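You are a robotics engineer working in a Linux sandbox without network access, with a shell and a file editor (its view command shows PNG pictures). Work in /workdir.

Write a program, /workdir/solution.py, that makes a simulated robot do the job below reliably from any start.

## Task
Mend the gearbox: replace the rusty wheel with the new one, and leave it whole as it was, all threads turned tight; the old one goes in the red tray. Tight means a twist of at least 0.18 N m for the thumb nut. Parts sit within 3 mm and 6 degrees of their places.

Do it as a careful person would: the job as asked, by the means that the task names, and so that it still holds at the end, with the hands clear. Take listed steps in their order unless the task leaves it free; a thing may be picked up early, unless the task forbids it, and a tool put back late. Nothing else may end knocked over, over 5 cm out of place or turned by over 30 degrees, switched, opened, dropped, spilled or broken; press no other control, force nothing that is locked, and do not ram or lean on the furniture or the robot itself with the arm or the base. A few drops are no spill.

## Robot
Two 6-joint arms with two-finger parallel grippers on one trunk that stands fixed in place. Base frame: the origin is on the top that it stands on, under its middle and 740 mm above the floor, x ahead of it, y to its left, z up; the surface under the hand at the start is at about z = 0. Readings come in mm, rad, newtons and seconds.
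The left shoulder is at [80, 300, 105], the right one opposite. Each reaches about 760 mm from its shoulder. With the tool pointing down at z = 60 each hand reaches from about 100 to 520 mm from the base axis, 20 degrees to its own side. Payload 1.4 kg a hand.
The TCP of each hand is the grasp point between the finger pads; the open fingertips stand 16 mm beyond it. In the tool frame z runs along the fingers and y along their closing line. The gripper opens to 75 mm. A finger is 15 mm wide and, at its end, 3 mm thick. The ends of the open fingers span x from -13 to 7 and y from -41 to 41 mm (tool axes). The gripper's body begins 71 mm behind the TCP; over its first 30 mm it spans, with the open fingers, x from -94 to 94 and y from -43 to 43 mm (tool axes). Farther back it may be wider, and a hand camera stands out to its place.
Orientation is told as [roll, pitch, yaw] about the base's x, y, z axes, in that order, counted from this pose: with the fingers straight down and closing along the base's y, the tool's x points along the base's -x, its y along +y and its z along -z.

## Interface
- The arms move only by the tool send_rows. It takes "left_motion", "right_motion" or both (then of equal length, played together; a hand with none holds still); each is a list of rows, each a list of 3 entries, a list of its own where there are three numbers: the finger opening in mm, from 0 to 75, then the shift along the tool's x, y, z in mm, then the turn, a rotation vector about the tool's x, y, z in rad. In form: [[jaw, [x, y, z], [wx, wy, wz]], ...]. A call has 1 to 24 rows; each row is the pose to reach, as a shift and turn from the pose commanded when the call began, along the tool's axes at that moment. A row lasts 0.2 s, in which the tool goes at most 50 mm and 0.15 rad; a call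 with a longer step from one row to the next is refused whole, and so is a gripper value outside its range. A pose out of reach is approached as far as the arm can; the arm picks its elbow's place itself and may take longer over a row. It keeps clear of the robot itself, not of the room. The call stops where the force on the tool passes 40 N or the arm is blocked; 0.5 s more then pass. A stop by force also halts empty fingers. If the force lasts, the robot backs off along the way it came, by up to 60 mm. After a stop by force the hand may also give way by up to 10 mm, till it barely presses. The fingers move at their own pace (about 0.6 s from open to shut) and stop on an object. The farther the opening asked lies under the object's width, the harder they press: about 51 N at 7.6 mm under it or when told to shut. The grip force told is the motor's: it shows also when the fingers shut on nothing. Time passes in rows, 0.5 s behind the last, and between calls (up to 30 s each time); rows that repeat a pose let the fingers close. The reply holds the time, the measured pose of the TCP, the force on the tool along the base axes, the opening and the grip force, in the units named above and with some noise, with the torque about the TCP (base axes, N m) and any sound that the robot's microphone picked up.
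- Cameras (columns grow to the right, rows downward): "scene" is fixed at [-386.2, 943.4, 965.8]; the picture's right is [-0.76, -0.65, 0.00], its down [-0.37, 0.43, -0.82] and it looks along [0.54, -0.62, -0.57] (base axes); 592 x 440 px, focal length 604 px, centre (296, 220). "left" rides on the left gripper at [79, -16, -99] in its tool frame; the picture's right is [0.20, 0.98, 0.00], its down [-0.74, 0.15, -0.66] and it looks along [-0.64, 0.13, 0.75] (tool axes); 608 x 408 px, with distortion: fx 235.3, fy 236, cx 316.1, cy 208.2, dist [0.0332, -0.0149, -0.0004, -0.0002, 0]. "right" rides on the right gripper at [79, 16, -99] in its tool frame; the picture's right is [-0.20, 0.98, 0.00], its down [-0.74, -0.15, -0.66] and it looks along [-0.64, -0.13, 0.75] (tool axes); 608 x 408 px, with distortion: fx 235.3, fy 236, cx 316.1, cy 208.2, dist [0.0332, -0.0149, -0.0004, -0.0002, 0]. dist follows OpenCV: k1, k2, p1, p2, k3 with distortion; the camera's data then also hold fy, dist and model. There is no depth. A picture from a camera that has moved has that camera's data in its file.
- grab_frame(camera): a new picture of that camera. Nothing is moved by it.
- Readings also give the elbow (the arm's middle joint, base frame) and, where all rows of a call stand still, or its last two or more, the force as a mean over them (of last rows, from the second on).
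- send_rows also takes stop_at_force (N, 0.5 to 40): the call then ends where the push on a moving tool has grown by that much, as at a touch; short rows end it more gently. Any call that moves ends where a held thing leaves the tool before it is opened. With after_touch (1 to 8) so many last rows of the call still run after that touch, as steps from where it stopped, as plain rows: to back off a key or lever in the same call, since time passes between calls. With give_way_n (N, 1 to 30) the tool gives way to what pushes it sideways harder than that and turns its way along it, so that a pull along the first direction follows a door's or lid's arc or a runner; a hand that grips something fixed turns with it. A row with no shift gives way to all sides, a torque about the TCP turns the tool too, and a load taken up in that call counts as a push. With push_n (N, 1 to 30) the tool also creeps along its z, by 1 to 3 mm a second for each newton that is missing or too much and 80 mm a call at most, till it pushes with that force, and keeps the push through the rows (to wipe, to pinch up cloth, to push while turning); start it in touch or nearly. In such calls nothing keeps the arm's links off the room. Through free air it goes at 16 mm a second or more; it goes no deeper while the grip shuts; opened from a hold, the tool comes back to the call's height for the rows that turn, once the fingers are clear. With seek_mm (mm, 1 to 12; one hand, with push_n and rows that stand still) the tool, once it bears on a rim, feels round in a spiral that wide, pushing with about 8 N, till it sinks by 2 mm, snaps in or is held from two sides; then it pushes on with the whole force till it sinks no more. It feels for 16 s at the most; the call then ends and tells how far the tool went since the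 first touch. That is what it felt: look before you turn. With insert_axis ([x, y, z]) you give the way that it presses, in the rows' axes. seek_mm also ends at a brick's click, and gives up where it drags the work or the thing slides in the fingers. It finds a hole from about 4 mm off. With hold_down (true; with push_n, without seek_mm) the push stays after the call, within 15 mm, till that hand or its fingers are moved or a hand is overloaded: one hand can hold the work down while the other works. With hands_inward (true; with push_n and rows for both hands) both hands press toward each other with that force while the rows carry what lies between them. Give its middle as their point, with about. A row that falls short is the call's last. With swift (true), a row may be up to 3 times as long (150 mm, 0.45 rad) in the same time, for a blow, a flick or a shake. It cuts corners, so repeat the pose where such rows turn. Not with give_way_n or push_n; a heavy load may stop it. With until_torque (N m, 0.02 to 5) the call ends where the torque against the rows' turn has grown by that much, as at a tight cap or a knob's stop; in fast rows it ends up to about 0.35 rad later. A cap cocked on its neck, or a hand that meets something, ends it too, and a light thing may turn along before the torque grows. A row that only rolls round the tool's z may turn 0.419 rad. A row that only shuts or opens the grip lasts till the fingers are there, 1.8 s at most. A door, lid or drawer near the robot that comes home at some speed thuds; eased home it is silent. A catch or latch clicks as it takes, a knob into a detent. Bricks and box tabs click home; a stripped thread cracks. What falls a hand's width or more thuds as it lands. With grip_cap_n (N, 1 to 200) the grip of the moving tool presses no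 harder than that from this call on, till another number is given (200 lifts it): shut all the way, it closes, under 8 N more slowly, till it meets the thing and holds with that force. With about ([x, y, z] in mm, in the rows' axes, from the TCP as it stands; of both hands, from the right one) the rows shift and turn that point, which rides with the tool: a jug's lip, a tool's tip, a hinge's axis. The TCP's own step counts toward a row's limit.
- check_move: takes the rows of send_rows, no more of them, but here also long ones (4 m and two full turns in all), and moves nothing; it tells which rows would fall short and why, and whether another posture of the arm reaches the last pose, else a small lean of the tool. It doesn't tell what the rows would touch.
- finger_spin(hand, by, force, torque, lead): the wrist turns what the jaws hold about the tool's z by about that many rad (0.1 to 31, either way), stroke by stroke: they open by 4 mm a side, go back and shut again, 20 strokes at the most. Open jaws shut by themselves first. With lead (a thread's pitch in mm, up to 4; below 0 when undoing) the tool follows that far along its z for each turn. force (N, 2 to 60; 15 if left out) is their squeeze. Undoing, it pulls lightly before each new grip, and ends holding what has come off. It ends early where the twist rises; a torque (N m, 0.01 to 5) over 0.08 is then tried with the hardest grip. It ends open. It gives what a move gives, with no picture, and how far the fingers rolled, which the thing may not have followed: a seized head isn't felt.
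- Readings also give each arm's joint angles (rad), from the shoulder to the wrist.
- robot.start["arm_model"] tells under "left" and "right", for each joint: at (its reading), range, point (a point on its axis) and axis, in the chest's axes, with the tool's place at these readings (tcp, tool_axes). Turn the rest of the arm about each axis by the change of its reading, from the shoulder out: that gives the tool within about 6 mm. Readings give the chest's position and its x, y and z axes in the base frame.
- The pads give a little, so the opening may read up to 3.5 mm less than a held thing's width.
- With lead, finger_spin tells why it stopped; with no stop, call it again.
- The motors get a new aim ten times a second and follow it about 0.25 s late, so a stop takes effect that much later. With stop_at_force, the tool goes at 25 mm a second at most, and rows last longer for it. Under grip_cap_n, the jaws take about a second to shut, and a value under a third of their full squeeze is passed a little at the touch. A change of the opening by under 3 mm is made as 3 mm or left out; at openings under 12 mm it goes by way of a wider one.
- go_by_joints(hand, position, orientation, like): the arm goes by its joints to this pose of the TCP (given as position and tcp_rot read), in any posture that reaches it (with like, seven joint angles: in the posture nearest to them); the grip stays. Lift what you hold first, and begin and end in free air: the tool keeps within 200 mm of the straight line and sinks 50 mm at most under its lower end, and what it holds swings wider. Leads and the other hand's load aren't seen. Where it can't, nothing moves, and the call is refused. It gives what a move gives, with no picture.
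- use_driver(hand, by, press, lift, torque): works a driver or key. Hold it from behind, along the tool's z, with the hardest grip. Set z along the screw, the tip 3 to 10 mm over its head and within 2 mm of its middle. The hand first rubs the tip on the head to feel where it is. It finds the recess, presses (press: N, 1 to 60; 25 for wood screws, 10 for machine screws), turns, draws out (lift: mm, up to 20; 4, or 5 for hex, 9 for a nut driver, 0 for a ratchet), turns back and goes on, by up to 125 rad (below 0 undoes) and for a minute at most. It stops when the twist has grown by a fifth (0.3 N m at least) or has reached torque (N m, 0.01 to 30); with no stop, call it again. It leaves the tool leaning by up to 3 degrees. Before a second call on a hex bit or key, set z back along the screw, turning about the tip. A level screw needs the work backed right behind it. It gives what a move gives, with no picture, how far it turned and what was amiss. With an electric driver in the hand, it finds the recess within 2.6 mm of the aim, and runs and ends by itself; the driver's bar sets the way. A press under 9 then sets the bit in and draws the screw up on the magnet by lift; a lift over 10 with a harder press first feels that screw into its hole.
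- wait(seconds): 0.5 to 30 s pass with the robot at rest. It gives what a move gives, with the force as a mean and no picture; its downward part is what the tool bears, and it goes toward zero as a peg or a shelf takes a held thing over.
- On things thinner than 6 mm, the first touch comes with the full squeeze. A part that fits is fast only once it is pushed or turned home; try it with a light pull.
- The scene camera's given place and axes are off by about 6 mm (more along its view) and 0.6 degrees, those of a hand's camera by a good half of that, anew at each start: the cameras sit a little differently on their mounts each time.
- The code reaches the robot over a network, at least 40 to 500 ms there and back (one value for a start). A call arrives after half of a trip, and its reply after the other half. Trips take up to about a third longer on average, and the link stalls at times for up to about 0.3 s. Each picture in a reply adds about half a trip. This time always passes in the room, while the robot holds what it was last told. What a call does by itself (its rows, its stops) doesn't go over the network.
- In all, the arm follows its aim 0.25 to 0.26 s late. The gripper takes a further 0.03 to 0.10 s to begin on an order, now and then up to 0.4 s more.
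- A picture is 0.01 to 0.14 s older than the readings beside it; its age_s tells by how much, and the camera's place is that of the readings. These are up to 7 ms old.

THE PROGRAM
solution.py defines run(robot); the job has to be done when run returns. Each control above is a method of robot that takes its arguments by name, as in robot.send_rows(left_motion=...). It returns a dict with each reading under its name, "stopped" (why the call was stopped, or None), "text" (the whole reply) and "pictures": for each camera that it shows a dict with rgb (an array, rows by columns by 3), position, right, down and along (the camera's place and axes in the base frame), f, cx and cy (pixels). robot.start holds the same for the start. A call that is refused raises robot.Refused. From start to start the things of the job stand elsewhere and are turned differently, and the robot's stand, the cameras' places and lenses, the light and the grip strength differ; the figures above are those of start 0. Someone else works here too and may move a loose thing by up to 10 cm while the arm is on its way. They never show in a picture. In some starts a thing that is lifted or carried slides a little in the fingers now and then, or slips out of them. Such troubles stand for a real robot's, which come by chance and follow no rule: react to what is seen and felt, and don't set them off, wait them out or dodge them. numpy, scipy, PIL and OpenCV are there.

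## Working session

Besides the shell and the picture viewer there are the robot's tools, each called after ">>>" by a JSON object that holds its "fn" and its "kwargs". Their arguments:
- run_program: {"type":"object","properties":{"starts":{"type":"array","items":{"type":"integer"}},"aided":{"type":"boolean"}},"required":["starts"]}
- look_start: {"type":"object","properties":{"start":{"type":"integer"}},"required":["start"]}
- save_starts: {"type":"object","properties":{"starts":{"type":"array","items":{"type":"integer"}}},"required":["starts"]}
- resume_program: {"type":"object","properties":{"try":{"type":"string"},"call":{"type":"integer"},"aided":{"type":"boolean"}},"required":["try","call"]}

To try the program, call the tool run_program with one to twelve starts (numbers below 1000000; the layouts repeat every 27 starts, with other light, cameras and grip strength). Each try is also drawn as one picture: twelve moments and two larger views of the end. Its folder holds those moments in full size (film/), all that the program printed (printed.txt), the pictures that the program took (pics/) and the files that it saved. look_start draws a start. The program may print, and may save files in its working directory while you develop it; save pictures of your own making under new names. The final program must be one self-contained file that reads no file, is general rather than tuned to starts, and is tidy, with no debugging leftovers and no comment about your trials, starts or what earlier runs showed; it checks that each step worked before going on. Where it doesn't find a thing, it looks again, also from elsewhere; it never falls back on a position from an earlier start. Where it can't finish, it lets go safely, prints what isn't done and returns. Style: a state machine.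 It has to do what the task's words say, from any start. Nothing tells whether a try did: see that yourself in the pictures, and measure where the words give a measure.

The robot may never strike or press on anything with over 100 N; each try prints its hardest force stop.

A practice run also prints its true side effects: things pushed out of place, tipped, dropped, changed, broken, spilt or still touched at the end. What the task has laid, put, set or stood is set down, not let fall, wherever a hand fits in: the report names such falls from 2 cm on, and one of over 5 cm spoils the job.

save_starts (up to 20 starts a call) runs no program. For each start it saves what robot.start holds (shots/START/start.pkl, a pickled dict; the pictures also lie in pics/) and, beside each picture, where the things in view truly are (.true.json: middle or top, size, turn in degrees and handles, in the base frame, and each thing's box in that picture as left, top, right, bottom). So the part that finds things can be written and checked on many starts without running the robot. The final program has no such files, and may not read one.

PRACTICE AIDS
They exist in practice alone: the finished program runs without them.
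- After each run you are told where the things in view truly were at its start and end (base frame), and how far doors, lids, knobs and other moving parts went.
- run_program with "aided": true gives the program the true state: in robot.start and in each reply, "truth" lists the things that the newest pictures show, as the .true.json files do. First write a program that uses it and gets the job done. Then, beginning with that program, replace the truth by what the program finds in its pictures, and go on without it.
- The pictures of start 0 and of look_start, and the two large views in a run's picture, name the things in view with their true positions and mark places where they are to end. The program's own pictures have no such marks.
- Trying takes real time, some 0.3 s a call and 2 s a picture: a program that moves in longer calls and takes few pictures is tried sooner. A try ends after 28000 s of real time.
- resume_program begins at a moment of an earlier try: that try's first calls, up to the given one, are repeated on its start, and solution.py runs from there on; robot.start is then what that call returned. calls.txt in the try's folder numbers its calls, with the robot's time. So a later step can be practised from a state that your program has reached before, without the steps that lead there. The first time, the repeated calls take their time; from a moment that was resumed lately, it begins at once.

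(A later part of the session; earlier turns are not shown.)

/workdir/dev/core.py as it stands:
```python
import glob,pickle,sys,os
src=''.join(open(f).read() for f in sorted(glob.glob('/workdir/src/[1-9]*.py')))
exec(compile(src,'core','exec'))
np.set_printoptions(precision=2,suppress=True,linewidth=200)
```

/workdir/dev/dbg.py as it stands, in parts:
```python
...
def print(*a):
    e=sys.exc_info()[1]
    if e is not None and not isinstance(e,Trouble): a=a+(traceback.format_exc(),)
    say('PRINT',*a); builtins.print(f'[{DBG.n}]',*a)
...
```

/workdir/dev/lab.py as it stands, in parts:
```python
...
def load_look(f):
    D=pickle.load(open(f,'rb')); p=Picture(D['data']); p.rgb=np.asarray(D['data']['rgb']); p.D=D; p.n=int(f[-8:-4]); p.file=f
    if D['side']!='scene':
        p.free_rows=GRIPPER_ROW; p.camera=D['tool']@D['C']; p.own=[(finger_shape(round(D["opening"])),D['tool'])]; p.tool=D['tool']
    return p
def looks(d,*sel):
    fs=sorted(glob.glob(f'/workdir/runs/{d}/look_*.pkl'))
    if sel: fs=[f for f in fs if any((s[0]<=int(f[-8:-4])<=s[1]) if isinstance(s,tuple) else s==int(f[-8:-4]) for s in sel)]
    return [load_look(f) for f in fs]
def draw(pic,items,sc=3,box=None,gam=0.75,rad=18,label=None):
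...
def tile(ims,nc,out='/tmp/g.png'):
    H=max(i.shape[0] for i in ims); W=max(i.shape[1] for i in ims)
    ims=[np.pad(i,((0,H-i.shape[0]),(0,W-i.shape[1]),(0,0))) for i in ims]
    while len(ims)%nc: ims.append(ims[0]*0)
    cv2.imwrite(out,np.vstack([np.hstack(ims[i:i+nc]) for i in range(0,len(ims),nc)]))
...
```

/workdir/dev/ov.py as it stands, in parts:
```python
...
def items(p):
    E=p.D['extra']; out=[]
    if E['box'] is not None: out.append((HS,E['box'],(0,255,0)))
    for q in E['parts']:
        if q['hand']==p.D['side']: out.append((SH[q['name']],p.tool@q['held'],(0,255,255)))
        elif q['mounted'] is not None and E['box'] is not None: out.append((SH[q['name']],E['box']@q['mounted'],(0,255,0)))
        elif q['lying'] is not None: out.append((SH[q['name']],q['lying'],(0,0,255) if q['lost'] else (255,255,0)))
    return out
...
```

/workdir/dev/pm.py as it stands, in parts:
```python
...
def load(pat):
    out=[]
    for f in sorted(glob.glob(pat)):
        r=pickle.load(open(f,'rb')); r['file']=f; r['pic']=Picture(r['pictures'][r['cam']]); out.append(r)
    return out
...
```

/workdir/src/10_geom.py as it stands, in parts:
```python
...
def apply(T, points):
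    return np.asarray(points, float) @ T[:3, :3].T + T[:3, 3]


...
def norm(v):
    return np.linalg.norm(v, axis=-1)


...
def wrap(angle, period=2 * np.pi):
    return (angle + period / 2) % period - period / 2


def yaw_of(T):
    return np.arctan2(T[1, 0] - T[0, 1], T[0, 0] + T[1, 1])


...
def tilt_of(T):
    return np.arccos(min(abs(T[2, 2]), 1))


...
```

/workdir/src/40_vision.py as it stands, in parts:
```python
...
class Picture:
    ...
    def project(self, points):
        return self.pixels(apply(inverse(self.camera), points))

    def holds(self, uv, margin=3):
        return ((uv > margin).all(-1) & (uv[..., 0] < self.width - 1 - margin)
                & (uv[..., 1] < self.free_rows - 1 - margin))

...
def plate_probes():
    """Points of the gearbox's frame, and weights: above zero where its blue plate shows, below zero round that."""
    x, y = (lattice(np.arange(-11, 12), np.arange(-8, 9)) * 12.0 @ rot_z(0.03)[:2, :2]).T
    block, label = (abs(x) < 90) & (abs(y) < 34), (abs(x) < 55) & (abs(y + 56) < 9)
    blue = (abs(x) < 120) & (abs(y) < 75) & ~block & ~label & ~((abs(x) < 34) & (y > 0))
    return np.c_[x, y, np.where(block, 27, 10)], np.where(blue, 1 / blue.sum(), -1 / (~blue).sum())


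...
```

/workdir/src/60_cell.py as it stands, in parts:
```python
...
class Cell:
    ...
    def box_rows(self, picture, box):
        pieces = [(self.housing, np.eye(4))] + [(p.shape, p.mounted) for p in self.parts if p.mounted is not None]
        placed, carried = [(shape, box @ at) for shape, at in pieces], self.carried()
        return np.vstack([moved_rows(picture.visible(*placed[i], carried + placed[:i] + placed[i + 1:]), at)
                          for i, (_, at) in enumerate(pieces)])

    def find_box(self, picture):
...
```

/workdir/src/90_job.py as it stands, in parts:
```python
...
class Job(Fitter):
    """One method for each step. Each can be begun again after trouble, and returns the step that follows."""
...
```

```bash
cd /workdir && sed -n 1,60p dev/plan.py | cut -c1-240; ls dev
```

```text
# offline test of the planning: plan.py trials dir...   (the map comes from the survey's pictures only)
exec(open('/workdir/dev/lab.py').read())
import copy,time
def make(d,upto=None):
    n=int(d.split('start')[1])
    class R: start=pickle.load(open(f'/workdir/shots/{n%27}/start.pkl','rb')); Refused=KeyError
    j=Job(R); L=[]
    for f in sorted(glob.glob(f'/workdir/runs/{d}/look_*.pkl')):
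        p=load_look(f); E=p.D['extra']
        if upto is None and 'state' in E and E['parts'][5]['lying'] is not None and not E['parts'][5]['lost'] and 'close_in' in p.D['where']: break
        if upto is not None and p.n>upto: break
        j.box=E['box']; j.state=E['state']
        for q,e in zip(j.parts,E['parts']):
            q.mounted,q.lying,q.lost=e['mounted'],e['lying'],e['lost']; q.hand=None
            if e['hand']: q.lost=True
        own=E['state'][3:9] if p.D['side']=='right' else E['state'][9:]
        held=[(q.shape,p.tool@e['held']) for q,e in zip(j.parts,E['parts']) if e['hand']==p.D['side']]
        if E['box'] is not None and 'find_camera' not in p.D['where'] and 'locate_box' not in p.D['where']: j.table.learn(p,held+j.things())
    j.hands[0].offsets,j.hands[1].offsets=j.state[3:9],j.state[9:]
    if upto is None:
        for q in (j.new,j.tray): q.lost=False
    return j
def picture(j,label,sc=2):
    im=cv2.cvtColor(cv2.resize(j.table.bare[::-1,::-1]*150+40,None,fx=sc,fy=sc,interpolation=cv2.INTER_NEAREST),cv2.COLOR_GRAY2BGR)
    px=lambda p:(int((600-p[1])/5*sc+1),int((500-p[0])/5*sc+1))
    for sh,T in j.things()+[(q.shape,T) for q,T in getattr(j,'marks',[])]:
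        for r in sh.hulls: cv2.polylines(im,[cv2.convexHull(np.array([px(p) for p in apply(T,np.vstack(r))]))],True,(0,200,0),1)
    cv2.putText(im,label,(4,14),0,.45,(0,255,255),1); return im
if __name__=='__main__' and sys.argv[1]=='map':
    tile([picture(make(a.split(':')[0],int(a.split(':')[1]) if ':' in a else None),a) for a in sys.argv[2:]],3)
def simulate(j,rng,log):
    j.marks=[]
    def pick(part,goals=None,leans=LEANS):
        hand,grip=j.choose_grip(part,goals,leans); tool=j.pose_of(part)@grip
        tight=j.tightness(hand,part,tool); lean=tilt_of(tool)
        held=shifted(turned(inverse(grip),[0,rng.normal()*.025,rng.normal()*.02],PAD*UP),[rng.normal()*1.2,0,rng.normal()*1.2])
        part.place(hand=hand,held=held); log.append(f'{part.name[:3]}:{hand.side[0]}'+(f'/{lean:.1f}' if lean>.25 else '')+('t' if tight else ''))
    def set_down(part,pose):
        part.place(lying=pose@flat(*rng.normal(size=2)*2,0,rng.normal()*.03)); j.marks.append((part,pose)); return True
    ps=j.parking_spot
    def spot(part,hand,grip,taker):
        c,T=ps(part,hand,grip,taker)
        if part.hand: log.append(f'({c:.1f})')
        return c,T
    j.parking_spot=spot; j.pick=pick; j.set_down=set_down; j.travel=j.look=j.overlook=j.locate=lambda *a:None
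    j.unscrew=lambda nut:pick(nut,None,(0.0,))
    j.crank_off(); j.nuts_off(); j.cover_off()
    goal=j.fetch(j.old,lambda:j.old.alike(flat(*j.tray.lying[:2,3],4))); j.old.place(lying=goal); log.append('|')
    for part in (j.new,j.cover,*j.nuts,j.crank):
        seat=j.seat_for(part,raised(part.seat,8*(part in j.nuts))); part.place(mounted=raised(seat,-8*(part in j.nuts)))
ALL='025_start0 030_start109 026_start2 025_start3 029_start4 030_start5 030_start6 030_start7 031_start8 026_start9 033_start118 033_start119 034_start12 033_start121 033_start122 026_start15 034_start16 034_start17 020_start72 023_start73
def trial(a):
    k,seed=a; d=ALL[k]; j=make(d); rng=np.random.default_rng(seed*100+k); log=[]; t=time.time()
    if seed>=100:
        for q in (j.new,j.tray):
            for _ in range(30):
                T=shifted(q.lying,[*(rng.uniform(-1,1,2)*70),0]); P=apply(T,q.shape.skin)
                if j.clearance(P,q)>10 and j.table.was_bare(T[None,:3,3]).all(): 
                    old=apply(q.lying,q.shape.skin); q.lying=T
                    if q is j.tray or q.lying[2,3]<4:
an1.py
ba0.py
ba1.pkl
ba1.py
core.py
crop.py
dbg.py
dlab.py
drops.py
e1.py
e2.py
e3.py
e4.py
e5.py
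ed.py
fing.pkl
fing.py
fing2.py
geo.py
grid.py
kin.py
lab.py
lg.sh
lib0.py
lib1.py
looks.py
m3.py
map.py
mk.sh
mkheld.py
model1.py
ov.py
plan.py
plays.py
pm.py
rep.py
resc.py
resc2.py
rum.py
rum1.py
rum2.py
selfcol.py
slip.py
survey_only.py
swing.py
tbox.py
theld.py
tints.py
tip.py
tipper.py
true_drops.pkl
truthheld.py
vis.py
x1.py
x2.py
x3.py
x4.py
x5.py
```

```bash
cd /workdir && cat > dev/sight.py <<'E'
# offline: every sighting of the gearbox, with how much of it was in the picture
exec(open('/workdir/dev/lab.py').read())
from multiprocessing import Pool
class R: start=pickle.load(open('/workdir/shots/0/start.pkl','rb')); Refused=KeyError
JOB=Job(R)
def restore(p):
    j=JOB; E=p.D['extra']; j.box=E['box']; j.state=E.get('state'); j.spread=E.get('spread')
    for h in j.hands: h.load=None
    h=j.hands[p.D['side']=='left']; h.pose=lambda:p.tool
    for q,e in zip(j.parts,E['parts']):
        q.mounted,q.lying,q.lost=e['mounted'],e['lying'],e['lost']; q.hand=None
        if e['hand']==p.D['side']: q.hand=h; q.held=e['held']; h.load=q
        elif e['hand']: q.lost=True
    return j,h
def one(d):
    out=[]
    for f in sorted(glob.glob(d+'/look_*.pkl')):
        p=load_look(f); w=p.D['where']
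        if not({'sight_box','look_about'}&set(w)): continue
        j,h=restore(p); T,share=j.find_box(p)
        if T is None: continue
        rows=j.box_rows(p,T); inside=p.holds(p.project(apply(T,plate_probes()[0]))).mean()
        out.append(dict(run=d.split('/')[-1],n=p.n,where=w,T=T,share=share,total=rows[:,13].sum(),inside=inside,box=j.box,dist=norm(p.camera[:3,3]-T[:3,3]),centre=p.project(apply(T,(0,0,25))),eye=p.camera[:3,3]))
    return out
if __name__=='__main__':
    ds=[d for d in sorted(glob.glob('/workdir/runs/0[23]*')) if d.split('/')[-1][:3]>='023' and glob.glob(d+'/look_*.pkl')]
    with Pool(2) as P: A=sum(P.map(one,ds,1),[])
    pickle.dump(A,open('/tmp/sight.pkl','wb')); print(len(A))
E
OMP_NUM_THREADS=1 timeout 570 python3 dev/sight.py
```

```text
2331
```

```bash
cd /workdir && cat > /tmp/a.py <<'E'
exec(open('/workdir/dev/core.py').read())
A=pickle.load(open('/tmp/sight.pkl','rb'))
runs={}
for a in A:
    if a['share']>.5 and a['inside']>.5: runs.setdefault(a['run'],[]).append(yaw_of(a['T']))
for a in A:
    y=np.median(runs[a['run']]) if a['run'] in runs else yaw_of(a['T'])
    a['dy']=np.degrees(wrap(yaw_of(a['T'])-y)); a['tilt']=np.degrees(tilt_of(a['T'])); a['z']=a['T'][2,3]; a['found']=a['share']*a['total']
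    a['kind']=[w for w in a['where'] if w not in('sight_box',)][-1]
    a['first']=a['box'] is None or 'survey' in a['where']
ok=[a for a in A if a['share']>=.38]
print(len(ok))
for k in sorted({a['kind'] for a in ok}):
    S=[a for a in ok if a['kind']==k]
    print(k,len(S),'found',np.percentile([a['found'] for a in S],[0,1,5,25,50]).round(),'inside',np.percentile([a['inside'] for a in S],[0,1,5,25,50]))
print('odd')
for a in ok:
    if not a['first'] and (abs(a['dy'])>8 or a['tilt']>2.8 or abs(a['z'])>9):
        print(a['run'],a['n'],a['kind'],f"dy {a['dy']:.0f} tilt {a['tilt']:.1f} z {a['z']:.0f} share {a['share']:.2f} found {a['found']:.0f} inside {a['inside']:.2f} dist {a['dist']:.0f}",a['centre'].round())
E
python3 /tmp/a.py
```

```text
2235
check_seat 279 found [ 41. 106. 189. 364. 420.] inside [0.15 0.22 0.51 0.83 0.89]
locate_box 196 found [251. 300. 367. 455. 486.] inside [0.59 0.66 0.72 0.91 0.94]
look_about 485 found [  9.  23.  57. 182. 274.] inside [0.03 0.07 0.2  0.54 0.76]
run 106 found [117. 146. 176. 312. 366.] inside [0.26 0.27 0.48 0.75 0.94]
see_box 1169 found [177. 194. 211. 335. 372.] inside [0.67 0.75 0.79 0.86 0.9 ]
odd
023_start73 630 check_seat dy 180 tilt 1.9 z -8 share 0.49 found 179 inside 0.49 dist 411 [610. 113.]
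023_start91 686 check_seat dy -180 tilt 1.3 z -4 share 0.46 found 172 inside 0.55 dist 404 [600. 137.]
025_start0 55 look_about dy -0 tilt 3.4 z -6 share 0.64 found 41 inside 0.10 dist 246 [ 343. -238.]
025_start1 91 look_about dy 3 tilt 30.2 z 31 share 0.45 found 36 inside 0.16 dist 472 [-161.  114.]
025_start1 325 look_about dy -0 tilt 2.8 z 1 share 0.68 found 25 inside 0.05 dist 285 [ 687. -354.]
025_start1 378 look_about dy -1 tilt 3.5 z -5 share 0.73 found 42 inside 0.07 dist 259 [ 472. -239.]
025_start1 533 look_about dy -1 tilt 4.8 z -8 share 0.40 found 155 inside 0.58 dist 246 [ 88. 219.]
025_start1 535 look_about dy -2 tilt 6.8 z -13 share 0.39 found 118 inside 0.50 dist 232 [ 66. 223.]
025_start13 65 look_about dy 2 tilt 3.4 z -6 share 0.53 found 34 inside 0.15 dist 216 [909. 100.]
025_start13 75 look_about dy 2 tilt 2.9 z 3 share 0.50 found 116 inside 0.27 dist 256 [691. 125.]
025_start3 85 look_about dy 2 tilt 4.3 z -5 share 0.52 found 126 inside 0.34 dist 474 [646. 142.]
025_start3 207 see_box dy 1 tilt 3.0 z 1 share 0.65 found 474 inside 0.92 dist 241 [409. 150.]
026_start2 454 look_about dy -9 tilt 12.4 z 11 share 0.52 found 49 inside 0.19 dist 463 [-131.   83.]
026_start4 715 look_about dy -179 tilt 1.6 z -10 share 0.44 found 263 inside 0.75 dist 535 [567. 205.]
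026_start4 737 look_about dy 180 tilt 0.1 z 1 share 0.42 found 305 inside 0.97 dist 521 [530. 228.]
026_start4 739 look_about dy 178 tilt 4.0 z -0 share 0.51 found 12 inside 0.05 dist 431 [820. -38.]
026_start4 758 look_about dy 180 tilt 0.1 z 0 share 0.42 found 304 inside 0.99 dist 522 [527. 229.]
026_start4 760 look_about dy -178 tilt 4.9 z -3 share 0.68 found 17 inside 0.05 dist 434 [824. -45.]
026_start4 791 look_about dy -180 tilt 0.7 z 2 share 0.49 found 244 inside 1.00 dist 446 [385. 246.]
030_start109 69 look_about dy 1 tilt 4.2 z -3 share 0.61 found 27 inside 0.08 dist 245 [ 275. -322.]
030_start5 749 check_seat dy 2 tilt 3.6 z 16 share 0.53 found 54 inside 0.15 dist 413 [720.  73.]
030_start6 739 look_about dy -92 tilt 12.8 z 45 share 0.53 found 74 inside 0.29 dist 342 [708.  84.]
031_start6 69 look_about dy -0 tilt 4.5 z -7 share 0.73 found 56 inside 0.12 dist 247 [ 374. -190.]
033_start118 604 check_seat dy -180 tilt 2.4 z -8 share 0.47 found 169 inside 0.52 dist 418 [606. 128.]
035_start118 632 check_seat dy -180 tilt 1.4 z -6 share 0.47 found 189 inside 0.58 dist 412 [594. 133.]
037_start128 659 check_seat dy -0 tilt 1.3 z -18 share 0.45 found 41 inside 0.16 dist 390 [729. -30.]
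037_start133 255 look_about dy 1 tilt 3.2 z 5 share 0.48 found 164 inside 0.75 dist 277 [393. 268.]
037_start133 257 look_about dy 0 tilt 2.8 z -3 share 0.49 found 119 inside 0.60 dist 273 [392. 285.]
037_start133 262 look_about dy 1 tilt 14.1 z 8 share 0.60 found 99 inside 0.37 dist 247 [409. 317.]
037_start133 265 look_about dy 0 tilt 3.2 z 3 share 0.56 found 90 inside 0.38 dist 250 [409. 312.]
037_start133 297 look_about dy -178 tilt 3.0 z 0 share 0.55 found 79 inside 0.24 dist 228 [ 134. -132.]
037_start133 305 look_about dy -179 tilt 0.2 z -2 share 0.45 found 260 inside 0.68 dist 313 [506.  74.]
037_start133 307 look_about dy -179 tilt 1.7 z -5 share 0.54 found 45 inside 0.19 dist 257 [ 444. -137.]
037_start133 309 look_about dy -179 tilt 1.5 z 8 share 0.49 found 87 inside 0.29 dist 219 [181. -98.]
037_start133 313 look_about dy -180 tilt 0.9 z -3 share 0.39 found 189 inside 0.64 dist 268 [ 60. 177.]
037_start133 317 look_about dy -180 tilt 0.2 z 1 share 0.40 found 139 inside 0.54 dist 243 [ 29. 201.]
037_start133 339 look_about dy 180 tilt 13.6 z -42 share 0.45 found 49 inside 0.23 dist 329 [ 70. -77.]
037_start133 752 check_seat dy 180 tilt 0.9 z -3 share 0.56 found 154 inside 0.43 dist 395 [631.  94.]
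```

```bash
cd /workdir && cat >> /tmp/a.py <<'E'
print('total by kind')
for k in sorted({a['kind'] for a in ok}):
    S=[a for a in ok if a['kind']==k]
    print(k,len(S),np.percentile([a['total'] for a in S],[0,1,5,25,50]).round(),'share',np.percentile([a['share'] for a in S],[0,1,5,25,50]),'dist',np.percentile([a['dist'] for a in S],[0,50,95,100]).round())
S=[a for a in ok if a['kind'] in('look_about','check_seat') and abs(a['dy'])<20]
for lo,hi in ((0,100),(100,200),(200,300),(300,400),(400,500),(500,900)):
  for s0,s1 in ((.38,.46),(.46,1)):
    B=[a for a in S if lo<=a['total']<hi and s0<=a['share']<s1]
    if B: print(lo,hi,s0,len(B),'tilt',np.percentile([a['tilt'] for a in B],[50,90,100]),'z',np.percentile([abs(a['z']) for a in B],[50,90,100]),'dy',np.percentile([abs(a['dy']) for a in B],[50,90,100]))
print('first flipped',[(a['run'],a['n'],a['share']) for a in ok if a['first'] and abs(a['dy'])>30])
print('first',np.percentile([a['share'] for a in ok if a['box'] is None],[0,5,50]))
E
python3 /tmp/a.py | sed -n '/total by kind/,$p'
```

```text
total by kind
check_seat 279 [ 92. 179. 395. 648. 713.] share [0.39 0.46 0.5  0.54 0.57] dist [192. 243. 396. 418.]
locate_box 196 [401. 570. 638. 786. 855.] share [0.48 0.49 0.52 0.55 0.59] dist [240. 276. 335. 379.]
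look_about 485 [ 15.  38. 114. 346. 484.] share [0.38 0.4  0.44 0.51 0.57] dist [140. 249. 396. 535.]
run 106 [188. 220. 350. 581. 653.] share [0.41 0.43 0.48 0.54 0.59] dist [236. 288. 332. 372.]
see_box 1169 [306. 321. 349. 592. 639.] share [0.49 0.51 0.52 0.56 0.59] dist [166. 212. 237. 255.]
0 100 0.38 3 tilt [ 1.28 24.38 30.16] z [17.57 28.43 31.14] dy [0.38 2.81 3.42]
0 100 0.46 18 tilt [ 2.    4.31 12.43] z [ 3.07  7.22 11.48] dy [0.65 1.76 9.01]
100 200 0.38 4 tilt [1.02 1.45 1.59] z [1.85 3.16 3.48] dy [0.88 2.17 2.68]
100 200 0.46 25 tilt [ 0.56  2.77 14.12] z [ 0.79  3.28 16.41] dy [0.2  1.33 1.87]
200 300 0.38 1 tilt [0.08 0.08 0.08] z [0.14 0.14 0.14] dy [0.07 0.07 0.07]
200 300 0.46 42 tilt [0.45 1.42 4.35] z [0.54 2.78 6.78] dy [0.29 0.75 2.43]
300 400 0.38 24 tilt [0.45 1.17 6.78] z [ 0.19  2.2  12.87] dy [0.69 0.91 1.58]
300 400 0.46 70 tilt [0.36 0.78 3.18] z [0.3 1.7 5.6] dy [0.15 0.75 1.  ]
400 500 0.38 2 tilt [0.25 0.26 0.26] z [0.14 0.25 0.28] dy [0.64 0.64 0.65]
400 500 0.46 67 tilt [0.3  0.84 2.09] z [0.34 1.54 7.01] dy [0.13 0.51 2.1 ]
500 900 0.38 6 tilt [0.26 0.57 0.73] z [0.32 2.24 3.89] dy [0.16 0.54 0.59]
500 900 0.46 483 tilt [0.19 0.59 2.59] z [0.29 1.64 5.97] dy [0.14 0.4  1.78]
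first flipped []
first [0.53 0.53 0.61]
```

```bash
cd /workdir && cat > solution.py <<'E'
def run(robot):
    s=robot.start
    print({k:v for k,v in s.items() if k.startswith('right_') or k in('time','stopped')}); print(s['text'][:300])
    for cam in ('right','scene'):
        r=robot.grab_frame(camera=cam)
        for t in r.get('truth') or []:
            if any(w in str(t) for w in ('nut','housing')): print(cam,{k:v for k,v in t.items() if 'box' not in k})
E
```

```text
(no output)
```

>>> {"fn": "resume_program", "kwargs": {"try": "036_start128", "call": 128, "aided": true}}

```text
start 128: the program ran to its end; ended at 270 s after 2 calls; force stops 0; side effects: oh nut0 is still touched; picture: runs/038_start128/film.png
truly, at the start (base frame, mm): gearbox housing middle [262.0, -58.0, 29.0], turned -64.0 degrees; new wheel middle [395.0, 263.0, 25.0], turned -124.0 degrees; gear cover middle [221.0, -78.0, 53.0], turned -64.0 degrees; thumb nut middle [196.0, -8.0, 55.0], turned -64.0 degrees; thumb nut middle [261.0, -141.0, 55.0], turned -64.0 degrees; crank middle [283.0, -73.0, 76.0], turned -49.0 degrees; rusty wheel middle [219.0, -56.0, 45.0], turned -64.0 degrees; scrap top [434.0, -319.0, 4.0], turned -65.0 degrees; red tray middle [434.0, -319.0, 16.0], turned -65.0 degrees; green parts tray middle [363.0, 244.0, 6.0], turned -113.0 degrees; opener leaflet middle [587.0, 317.0, 133.0], turned -92.0 degrees; yellow t-shirt middle [568.0, -33.0, 38.0], its own corners (two of the hem, then the upper outer ends) [[653.0, -44.0, 2.0], [563.0, -60.0, 2.0], [550.0, 67.0, 1.0], [625.0, -108.0, 2.0]], the middle of its top edge [479.0, 27.0, 1.0], 17% lying open
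truly, at the end (base frame, mm): gearbox housing middle [267.0, -60.0, 29.0], turned -57.0 degrees; brass gear middle [247.0, -98.0, 46.0], turned -41.0 degrees; new wheel middle [395.0, 263.0, 25.0], turned -124.0 degrees; gear cover middle [228.0, -84.0, 53.0], turned -58.0 degrees; thumb nut middle [198.0, -11.0, 78.0], turned 124.0 degrees; crank middle [328.0, -222.0, 19.0], turned -58.0 degrees; rusty wheel middle [224.0, -62.0, 45.0], turned -59.0 degrees; scrap top [434.0, -319.0, 4.0], turned -65.0 degrees; green parts tray middle [363.0, 244.0, 6.0], turned -113.0 degrees; opener leaflet middle [587.0, 317.0, 133.0], turned -92.0 degrees; yellow t-shirt middle [568.0, -33.0, 38.0], its own corners (two of the hem, then the upper outer ends) [[653.0, -44.0, 2.0], [563.0, -60.0, 2.0], [550.0, 67.0, 1.0], [625.0, -108.0, 2.0]], the middle of its top edge [479.0, 27.0, 1.0], 17% lying open; red tray middle [434.0, -319.0, 16.0], turned -65.0 degrees
{'stopped': None, 'time': 270.2, 'right_position': [184.2, -2.1, 84.8], 'right_tcp_rot': [-0.054, -0.049, -3.114], 'right_force': [0.0, 1.0, -1.7], 'right_moment': [0.02, -0.01, -0.02], 'right_opening': 29.1, 'right_gripper_force': 57.2, 'right_joint angles': [1.272, 0.112, 0.0, 1.862, 1.133, 1.508, -1.895], 'right_elbow': [74.1, -252.9, 367.0]}
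time: 270.2
left_position: [241.8, 388.9, 149.2]
left_tcp_rot: [0.032, -0.065, 0.379]
left_force: [0.3, 1.2, 0.6]
left_moment: [-0.04, -0.02, -0.01]
left_opening: 75.0
left_gripper_force: 0.0
left_joint angles: [-0.421, -0.155, 0.0, 1.862, 1.368, 1.6, -0.042]
left_elbow: [40.9, 292.0, 365.8]
right_p
right {'name': 'gearbox housing', 'centre': [267.0, -60.0, 29.0], 'size': [240.0, 225.0, 58.0], 'yaw': -57.0, 'tilt': 0, 'foot_top_z': [0.0, 58.0]}
right {'name': 'thumb nut', 'centre': [198.0, -11.0, 78.0], 'size': [30.0, 30.0, 17.0], 'yaw': 124.0, 'tilt': 9, 'foot_top_z': [67.0, 89.0]}
right {'name': 'thumb nut', 'centre': [276.0, -143.0, 55.0], 'size': [30.0, 30.0, 17.0], 'yaw': -75.0, 'tilt': 0, 'foot_top_z': [46.0, 63.0]}
scene {'name': 'gearbox housing', 'centre': [267.0, -60.0, 29.0], 'size': [240.0, 225.0, 58.0], 'yaw': -57.0, 'tilt': 0, 'foot_top_z': [0.0, 58.0]}
scene {'name': 'thumb nut', 'centre': [198.0, -11.0, 78.0], 'size': [30.0, 30.0, 17.0], 'yaw': 124.0, 'tilt': 9, 'foot_top_z': [67.0, 89.0]}
```

>>> {"fn": "resume_program", "kwargs": {"try": "036_start128", "call": 126, "aided": true}}

```text
start 128: the program ran to its end; ended at 268 s after 2 calls; force stops 0; side effects: oh nut0 is still touched; picture: runs/039_start128/film.png
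truly, at the start (base frame, mm): gearbox housing middle [262.0, -58.0, 29.0], turned -64.0 degrees; new wheel middle [395.0, 263.0, 25.0], turned -124.0 degrees; gear cover middle [221.0, -78.0, 53.0], turned -64.0 degrees; thumb nut middle [196.0, -8.0, 55.0], turned -64.0 degrees; thumb nut middle [261.0, -141.0, 55.0], turned -64.0 degrees; crank middle [283.0, -73.0, 76.0], turned -49.0 degrees; rusty wheel middle [219.0, -56.0, 45.0], turned -64.0 degrees; scrap top [434.0, -319.0, 4.0], turned -65.0 degrees; red tray middle [434.0, -319.0, 16.0], turned -65.0 degrees; green parts tray middle [363.0, 244.0, 6.0], turned -113.0 degrees; opener leaflet middle [587.0, 317.0, 133.0], turned -92.0 degrees; yellow t-shirt middle [568.0, -33.0, 38.0], its own corners (two of the hem, then the upper outer ends) [[653.0, -44.0, 2.0], [563.0, -60.0, 2.0], [550.0, 67.0, 1.0], [625.0, -108.0, 2.0]], the middle of its top edge [479.0, 27.0, 1.0], 17% lying open
truly, at the end (base frame, mm): gearbox housing middle [267.0, -60.0, 29.0], turned -57.0 degrees; brass gear middle [247.0, -98.0, 46.0], turned -41.0 degrees; new wheel middle [395.0, 263.0, 25.0], turned -124.0 degrees; gear cover middle [228.0, -84.0, 53.0], turned -58.0 degrees; thumb nut middle [199.0, -9.0, 66.0], turned 124.0 degrees; crank middle [328.0, -222.0, 19.0], turned -58.0 degrees; rusty wheel middle [224.0, -62.0, 45.0], turned -59.0 degrees; scrap top [434.0, -319.0, 4.0], turned -65.0 degrees; green parts tray middle [363.0, 244.0, 6.0], turned -113.0 degrees; opener leaflet middle [587.0, 317.0, 133.0], turned -92.0 degrees; yellow t-shirt middle [568.0, -33.0, 38.0], its own corners (two of the hem, then the upper outer ends) [[653.0, -44.0, 2.0], [563.0, -60.0, 2.0], [550.0, 67.0, 1.0], [625.0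, -108.0, 2.0]], the middle of its top edge [479.0, 27.0, 1.0], 17% lying open; red tray middle [434.0, -319.0, 16.0], turned -65.0 degrees
{'stopped': None, 'time': 267.9, 'right_position': [184.9, -0.9, 72.5], 'right_tcp_rot': [-0.058, -0.049, -3.117], 'right_force': [0.9, 4.6, 0.4], 'right_moment': [-0.05, 0.0, -0.07], 'right_opening': 29.1, 'right_gripper_force': 57.2, 'right_joint angles': [1.271, 0.124, 0.0, 1.897, 1.082, 1.506, -1.894], 'right_elbow': [75.1, -249.9, 367.0]}
time: 267.9
left_position: [241.8, 388.9, 149.2]
left_tcp_rot: [0.032, -0.065, 0.379]
left_force: [0.3, 1.2, 0.6]
left_moment: [-0.04, -0.02, -0.01]
left_opening: 75.0
left_gripper_force: 0.0
left_joint angles: [-0.421, -0.155, 0.0, 1.862, 1.368, 1.6, -0.042]
left_elbow: [40.9, 292.0, 365.8]
right_p
right {'name': 'gearbox housing', 'centre': [267.0, -60.0, 29.0], 'size': [240.0, 225.0, 58.0], 'yaw': -57.0, 'tilt': 0, 'foot_top_z': [0.0, 58.0]}
right {'name': 'thumb nut', 'centre': [199.0, -9.0, 66.0], 'size': [30.0, 30.0, 17.0], 'yaw': 124.0, 'tilt': 9, 'foot_top_z': [55.0, 77.0]}
right {'name': 'thumb nut', 'centre': [276.0, -143.0, 55.0], 'size': [30.0, 30.0, 17.0], 'yaw': -75.0, 'tilt': 0, 'foot_top_z': [46.0, 63.0]}
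scene {'name': 'gearbox housing', 'centre': [267.0, -60.0, 29.0], 'size': [240.0, 225.0, 58.0], 'yaw': -57.0, 'tilt': 0, 'foot_top_z': [0.0, 58.0]}
scene {'name': 'thumb nut', 'centre': [199.0, -9.0, 66.0], 'size': [30.0, 30.0, 17.0], 'yaw': 124.0, 'tilt': 9, 'foot_top_z': [55.0, 77.0]}
```

>>> {"fn": "resume_program", "kwargs": {"try": "036_start128", "call": 123, "aided": true}}

```text
start 128: the program ran to its end; ended at 259 s after 2 calls; force stops 0; side effects: none; picture: runs/040_start128/film.png
truly, at the start (base frame, mm): gearbox housing middle [262.0, -58.0, 29.0], turned -64.0 degrees; new wheel middle [395.0, 263.0, 25.0], turned -124.0 degrees; gear cover middle [221.0, -78.0, 53.0], turned -64.0 degrees; thumb nut middle [196.0, -8.0, 55.0], turned -64.0 degrees; thumb nut middle [261.0, -141.0, 55.0], turned -64.0 degrees; crank middle [283.0, -73.0, 76.0], turned -49.0 degrees; rusty wheel middle [219.0, -56.0, 45.0], turned -64.0 degrees; scrap top [434.0, -319.0, 4.0], turned -65.0 degrees; red tray middle [434.0, -319.0, 16.0], turned -65.0 degrees; green parts tray middle [363.0, 244.0, 6.0], turned -113.0 degrees; opener leaflet middle [587.0, 317.0, 133.0], turned -92.0 degrees; yellow t-shirt middle [568.0, -33.0, 38.0], its own corners (two of the hem, then the upper outer ends) [[653.0, -44.0, 2.0], [563.0, -60.0, 2.0], [550.0, 67.0, 1.0], [625.0, -108.0, 2.0]], the middle of its top edge [479.0, 27.0, 1.0], 17% lying open
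truly, at the end (base frame, mm): gearbox housing middle [262.0, -58.0, 29.0], turned -64.0 degrees; brass gear middle [238.0, -94.0, 46.0], turned -49.0 degrees; new wheel middle [395.0, 263.0, 25.0], turned -124.0 degrees; gear cover middle [221.0, -78.0, 53.0], turned -64.0 degrees; thumb nut middle [196.0, -8.0, 62.0], turned -112.0 degrees; thumb nut middle [261.0, -141.0, 55.0], turned -64.0 degrees; crank middle [328.0, -222.0, 19.0], turned -58.0 degrees; rusty wheel middle [219.0, -56.0, 45.0], turned -64.0 degrees; scrap top [434.0, -319.0, 4.0], turned -65.0 degrees; green parts tray middle [363.0, 244.0, 6.0], turned -113.0 degrees; opener leaflet middle [587.0, 317.0, 133.0], turned -92.0 degrees; yellow t-shirt middle [568.0, -33.0, 38.0], its own corners (two of the hem, then the upper outer ends) [[653.0, -44.0, 2.0], [563.0, -60.0, 2.0], [550.0, 67.0, 1.0], [625.0, -108.0, 2.0]], the middle of its top edge [479.0, 27.0, 1.0], 17% lying open; red tray middle [434.0, -319.0, 16.0], turned -65.0 degrees
{'stopped': None, 'time': 259.2, 'right_position': [188.5, -2.8, 77.4], 'right_tcp_rot': [0.014, 0.073, -0.928], 'right_force': [3.1, 5.7, 0.8], 'right_moment': [-0.05, 0.02, 0.02], 'right_opening': 41.4, 'right_gripper_force': 0.1, 'right_joint angles': [1.004, 0.106, 0.0, 1.918, 1.077, 1.508, 1.934], 'right_elbow': [86.1, -258.9, 368.0]}
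time: 259.2
left_position: [241.8, 388.9, 149.2]
left_tcp_rot: [0.032, -0.065, 0.379]
left_force: [0.4, 1.3, 0.7]
left_moment: [-0.04, -0.02, -0.01]
left_opening: 75.0
left_gripper_force: 0.0
left_joint angles: [-0.421, -0.155, 0.0, 1.862, 1.368, 1.6, -0.042]
left_elbow: [40.9, 292.0, 365.8]
right_p
right {'name': 'gearbox housing', 'centre': [262.0, -58.0, 29.0], 'size': [240.0, 225.0, 58.0], 'yaw': -64.0, 'tilt': 0, 'foot_top_z': [0.0, 58.0]}
right {'name': 'thumb nut', 'centre': [196.0, -8.0, 62.0], 'size': [30.0, 30.0, 17.0], 'yaw': -112.0, 'tilt': 0, 'foot_top_z': [54.0, 71.0]}
right {'name': 'thumb nut', 'centre': [261.0, -141.0, 55.0], 'size': [30.0, 30.0, 17.0], 'yaw': -64.0, 'tilt': 0, 'foot_top_z': [46.0, 63.0]}
scene {'name': 'gearbox housing', 'centre': [262.0, -58.0, 29.0], 'size': [240.0, 225.0, 58.0], 'yaw': -64.0, 'tilt': 0, 'foot_top_z': [0.0, 58.0]}
scene {'name': 'thumb nut', 'centre': [196.0, -8.0, 62.0], 'size': [30.0, 30.0, 17.0], 'yaw': -112.0, 'tilt': 0, 'foot_top_z': [54.0, 71.0]}
scene {'name': 'thumb nut', 'centre': [261.0, -141.0, 55.0], 'size': [30.0, 30.0, 17.0], 'yaw': -64.0, 'tilt': 0, 'foot_top_z': [46.0, 63.0]}
```

```bash
cd /workdir && cp bak/solution_036.py solution.py && python3 - <<'E'
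import json,glob
for n in range(27):
    T={}
    for f in glob.glob(f'shots/{n}/pics/*.true.json')+glob.glob(f'shots/{n}/*.true.json'):
        d=json.load(open(f)); d=d if isinstance(d,list) else d.get('things',d)
        for t in d: T[t['name']]=t
    g=lambda k:(T[k].get('centre'),T[k].get('yaw')) if k in T else None
    print(n,'new',g('new wheel'),'leaf',g('opener leaflet'),T.get('opener leaflet',{}).get('size'),'tray',g('red tray'),[ (k,T[k].get('centre')) for k in T if not any(w in k for w in('wheel','leaflet','tray','nut','gear','crank','scrap'))])
E
grep -h "follow new wheel" runs/0[23]*/log.txt | awk '{print $NF,$(NF-2)}' | awk -F'[<,]' '{print int($2/10)*10}' | sort -n | uniq -c | tr '\n' ' '
```

```text
0 new ([442.0, 218.0, 17.0], 31.0) leaf ([599.0, 339.0, 133.0], -91.0) [420.0, 193.0, 265.0] tray ([333.0, -290.0, 16.0], -62.0) [('yellow t-shirt', [568.0, -33.0, 38.0])]
1 new ([312.0, 289.0, 27.0], 37.0) leaf ([581.0, 321.0, 133.0], -100.0) [420.0, 193.0, 265.0] tray ([379.0, -348.0, 16.0], -66.0) [('yellow t-shirt', [568.0, -33.0, 38.0])]
2 new ([217.0, 217.0, 17.0], 59.0) leaf ([574.0, 364.0, 133.0], -91.0) [420.0, 193.0, 265.0] tray ([450.0, -321.0, 16.0], -106.0) [('yellow t-shirt', [568.0, -33.0, 38.0])]
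3 new ([231.0, 279.0, 17.0], 75.0) leaf ([593.0, 373.0, 133.0], -84.0) [420.0, 193.0, 265.0] tray ([386.0, -212.0, 16.0], -95.0) [('yellow t-shirt', [568.0, -33.0, 38.0])]
4 new ([433.0, 267.0, 17.0], -7.0) leaf ([595.0, 402.0, 133.0], -91.0) [420.0, 193.0, 265.0] tray ([396.0, -238.0, 16.0], -97.0) [('yellow t-shirt', [568.0, 67.0, 38.0])]
5 new ([382.0, 333.0, 17.0], -54.0) leaf ([582.0, 325.0, 133.0], -89.0) [420.0, 193.0, 265.0] tray ([369.0, -352.0, 16.0], -69.0) [('yellow t-shirt', [568.0, -33.0, 38.0])]
6 new ([444.0, 206.0, 17.0], 35.0) leaf ([612.0, 356.0, 133.0], -91.0) [420.0, 193.0, 265.0] tray ([431.0, -283.0, 16.0], -117.0) [('yellow t-shirt', [568.0, -33.0, 38.0])]
7 new ([394.0, 276.0, 25.0], -59.0) leaf ([585.0, 359.0, 133.0], -95.0) [420.0, 193.0, 265.0] tray ([344.0, -307.0, 16.0], -102.0) [('yellow t-shirt', [568.0, -33.0, 38.0])]
8 new ([209.0, 177.0, 17.0], 11.0) leaf ([545.0, 412.0, 133.0], -91.0) [420.0, 193.0, 265.0] tray ([367.0, -283.0, 16.0], -67.0) [('yellow t-shirt', [518.0, 17.0, 38.0])]
9 new ([157.0, 158.0, 17.0], 66.0) leaf ([534.0, 337.0, 133.0], -99.0) [420.0, 193.0, 265.0] tray ([358.0, -297.0, 16.0], -106.0) [('yellow t-shirt', [518.0, -33.0, 38.0])]
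10 new ([233.0, 315.0, 17.0], 155.0) leaf ([616.0, 404.0, 133.0], -90.0) [420.0, 193.0, 265.0] tray ([336.0, -300.0, 16.0], -83.0) [('yellow t-shirt', [568.0, 17.0, 38.0])]
11 new ([223.0, 231.0, 17.0], -99.0) leaf ([613.0, 239.0, 133.0], -90.0) [420.0, 193.0, 265.0] tray ([415.0, -430.0, 16.0], -52.0) [('yellow t-shirt', [568.0, -133.0, 38.0])]
12 new ([214.0, 231.0, 17.0], -88.0) leaf ([602.0, 367.0, 133.0], -88.0) [420.0, 193.0, 265.0] tray ([409.0, -333.0, 16.0], -111.0) [('yellow t-shirt', [568.0, -33.0, 38.0])]
13 new ([437.0, 33.0, 17.0], 91.0) leaf ([601.0, 212.0, 133.0], -88.0) [420.0, 193.0, 265.0] tray ([400.0, -442.0, 16.0], -74.0) [('yellow t-shirt', [568.0, -133.0, 38.0]), ('glass crate', [220.0, 313.0, -261.0]), ('pump barrel', [625.0, 401.0, -236.0])]
14 new ([214.0, 344.0, 17.0], 120.0) leaf ([582.0, 307.0, 133.0], -88.0) [420.0, 193.0, 265.0] tray ([428.0, -235.0, 16.0], -68.0) [('yellow t-shirt', [568.0, -33.0, 38.0])]
15 new ([397.0, 247.0, 27.0], -57.0) leaf ([574.0, 382.0, 133.0], -84.0) [420.0, 193.0, 265.0] tray ([440.0, -199.0, 16.0], -75.0) [('yellow t-shirt', [568.0, -33.0, 38.0])]
16 new ([182.0, 191.0, 17.0], 105.0) leaf ([537.0, 372.0, 133.0], -83.0) [420.0, 193.0, 265.0] tray ([297.0, -274.0, 16.0], -111.0) [('yellow t-shirt', [518.0, 17.0, 38.0])]
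17 new ([271.0, 340.0, 17.0], -64.0) leaf ([590.0, 370.0, 133.0], -93.0) [420.0, 193.0, 265.0] tray ([425.0, -309.0, 16.0], -93.0) [('yellow t-shirt', [568.0, -33.0, 38.0])]
18 new ([343.0, 475.0, 17.0], -31.0) leaf ([526.0, 434.0, 133.0], -91.0) [420.0, 193.0, 265.0] tray ([368.0, -231.0, 16.0], -113.0) [('yellow t-shirt', [518.0, 67.0, 38.0])]
19 new None leaf ([536.0, 317.0, 133.0], -96.0) [420.0, 193.0, 265.0] tray ([278.0, -348.0, 16.0], -115.0) [('yellow t-shirt', [518.0, -33.0, 38.0]), ('pump barrel', [575.0, 501.0, -236.0])]
20 new ([395.0, 263.0, 25.0], -124.0) leaf ([587.0, 317.0, 133.0], -92.0) [420.0, 193.0, 265.0] tray ([434.0, -319.0, 16.0], -65.0) [('yellow t-shirt', [568.0, -33.0, 38.0])]
21 new ([234.0, 393.0, 17.0], -92.0) leaf ([602.0, 418.0, 133.0], -93.0) [420.0, 193.0, 265.0] tray ([389.0, -195.0, 16.0], -71.0) [('yellow t-shirt', [568.0, 67.0, 38.0])]
22 new ([394.0, 279.0, 25.0], -58.0) leaf ([586.0, 350.0, 133.0], -94.0) [420.0, 193.0, 265.0] tray ([387.0, -295.0, 16.0], -60.0) [('yellow t-shirt', [568.0, -33.0, 38.0])]
23 new ([281.0, 171.0, 25.0], -173.0) leaf ([545.0, 194.0, 133.0], -90.0) [420.0, 193.0, 265.0] tray ([330.0, -398.0, 16.0], -66.0) [('yellow t-shirt', [517.0, -133.0, 38.0])]
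24 new ([304.0, 351.0, 25.0], -119.0) leaf ([551.0, 374.0, 133.0], -93.0) [420.0, 193.0, 265.0] tray ([291.0, -256.0, 16.0], -114.0) [('yellow t-shirt', [518.0, 17.0, 38.0])]
25 new ([438.0, 228.0, 17.0], 68.0) leaf ([591.0, 415.0, 133.0], -92.0) [420.0, 193.0, 265.0] tray ([361.0, -288.0, 16.0], -83.0) [('yellow t-shirt', [568.0, 17.0, 38.0])]
26 new ([236.0, 227.0, 17.0], 77.0) leaf ([594.0, 356.0, 133.0], -87.0) [420.0, 193.0, 265.0] tray ([342.0, -356.0, 16.0], -103.0) [('yellow t-shirt', [568.0, -33.0, 38.0])]
     28 160       1 180      10 190      26 210      12 220      35 240       4 250       3 290      12 300       9 380       7 390       3 400      11 430       6 440       8 450 
```

```bash
cd /workdir && cat > /tmp/b.py <<'E'
exec(open('/workdir/dev/lab.py').read())
tile([draw(p,[],1) for p in looks('037_start133',(371,387))][:6],3)
E
python3 /tmp/b.py
```

```text
(no output)
```

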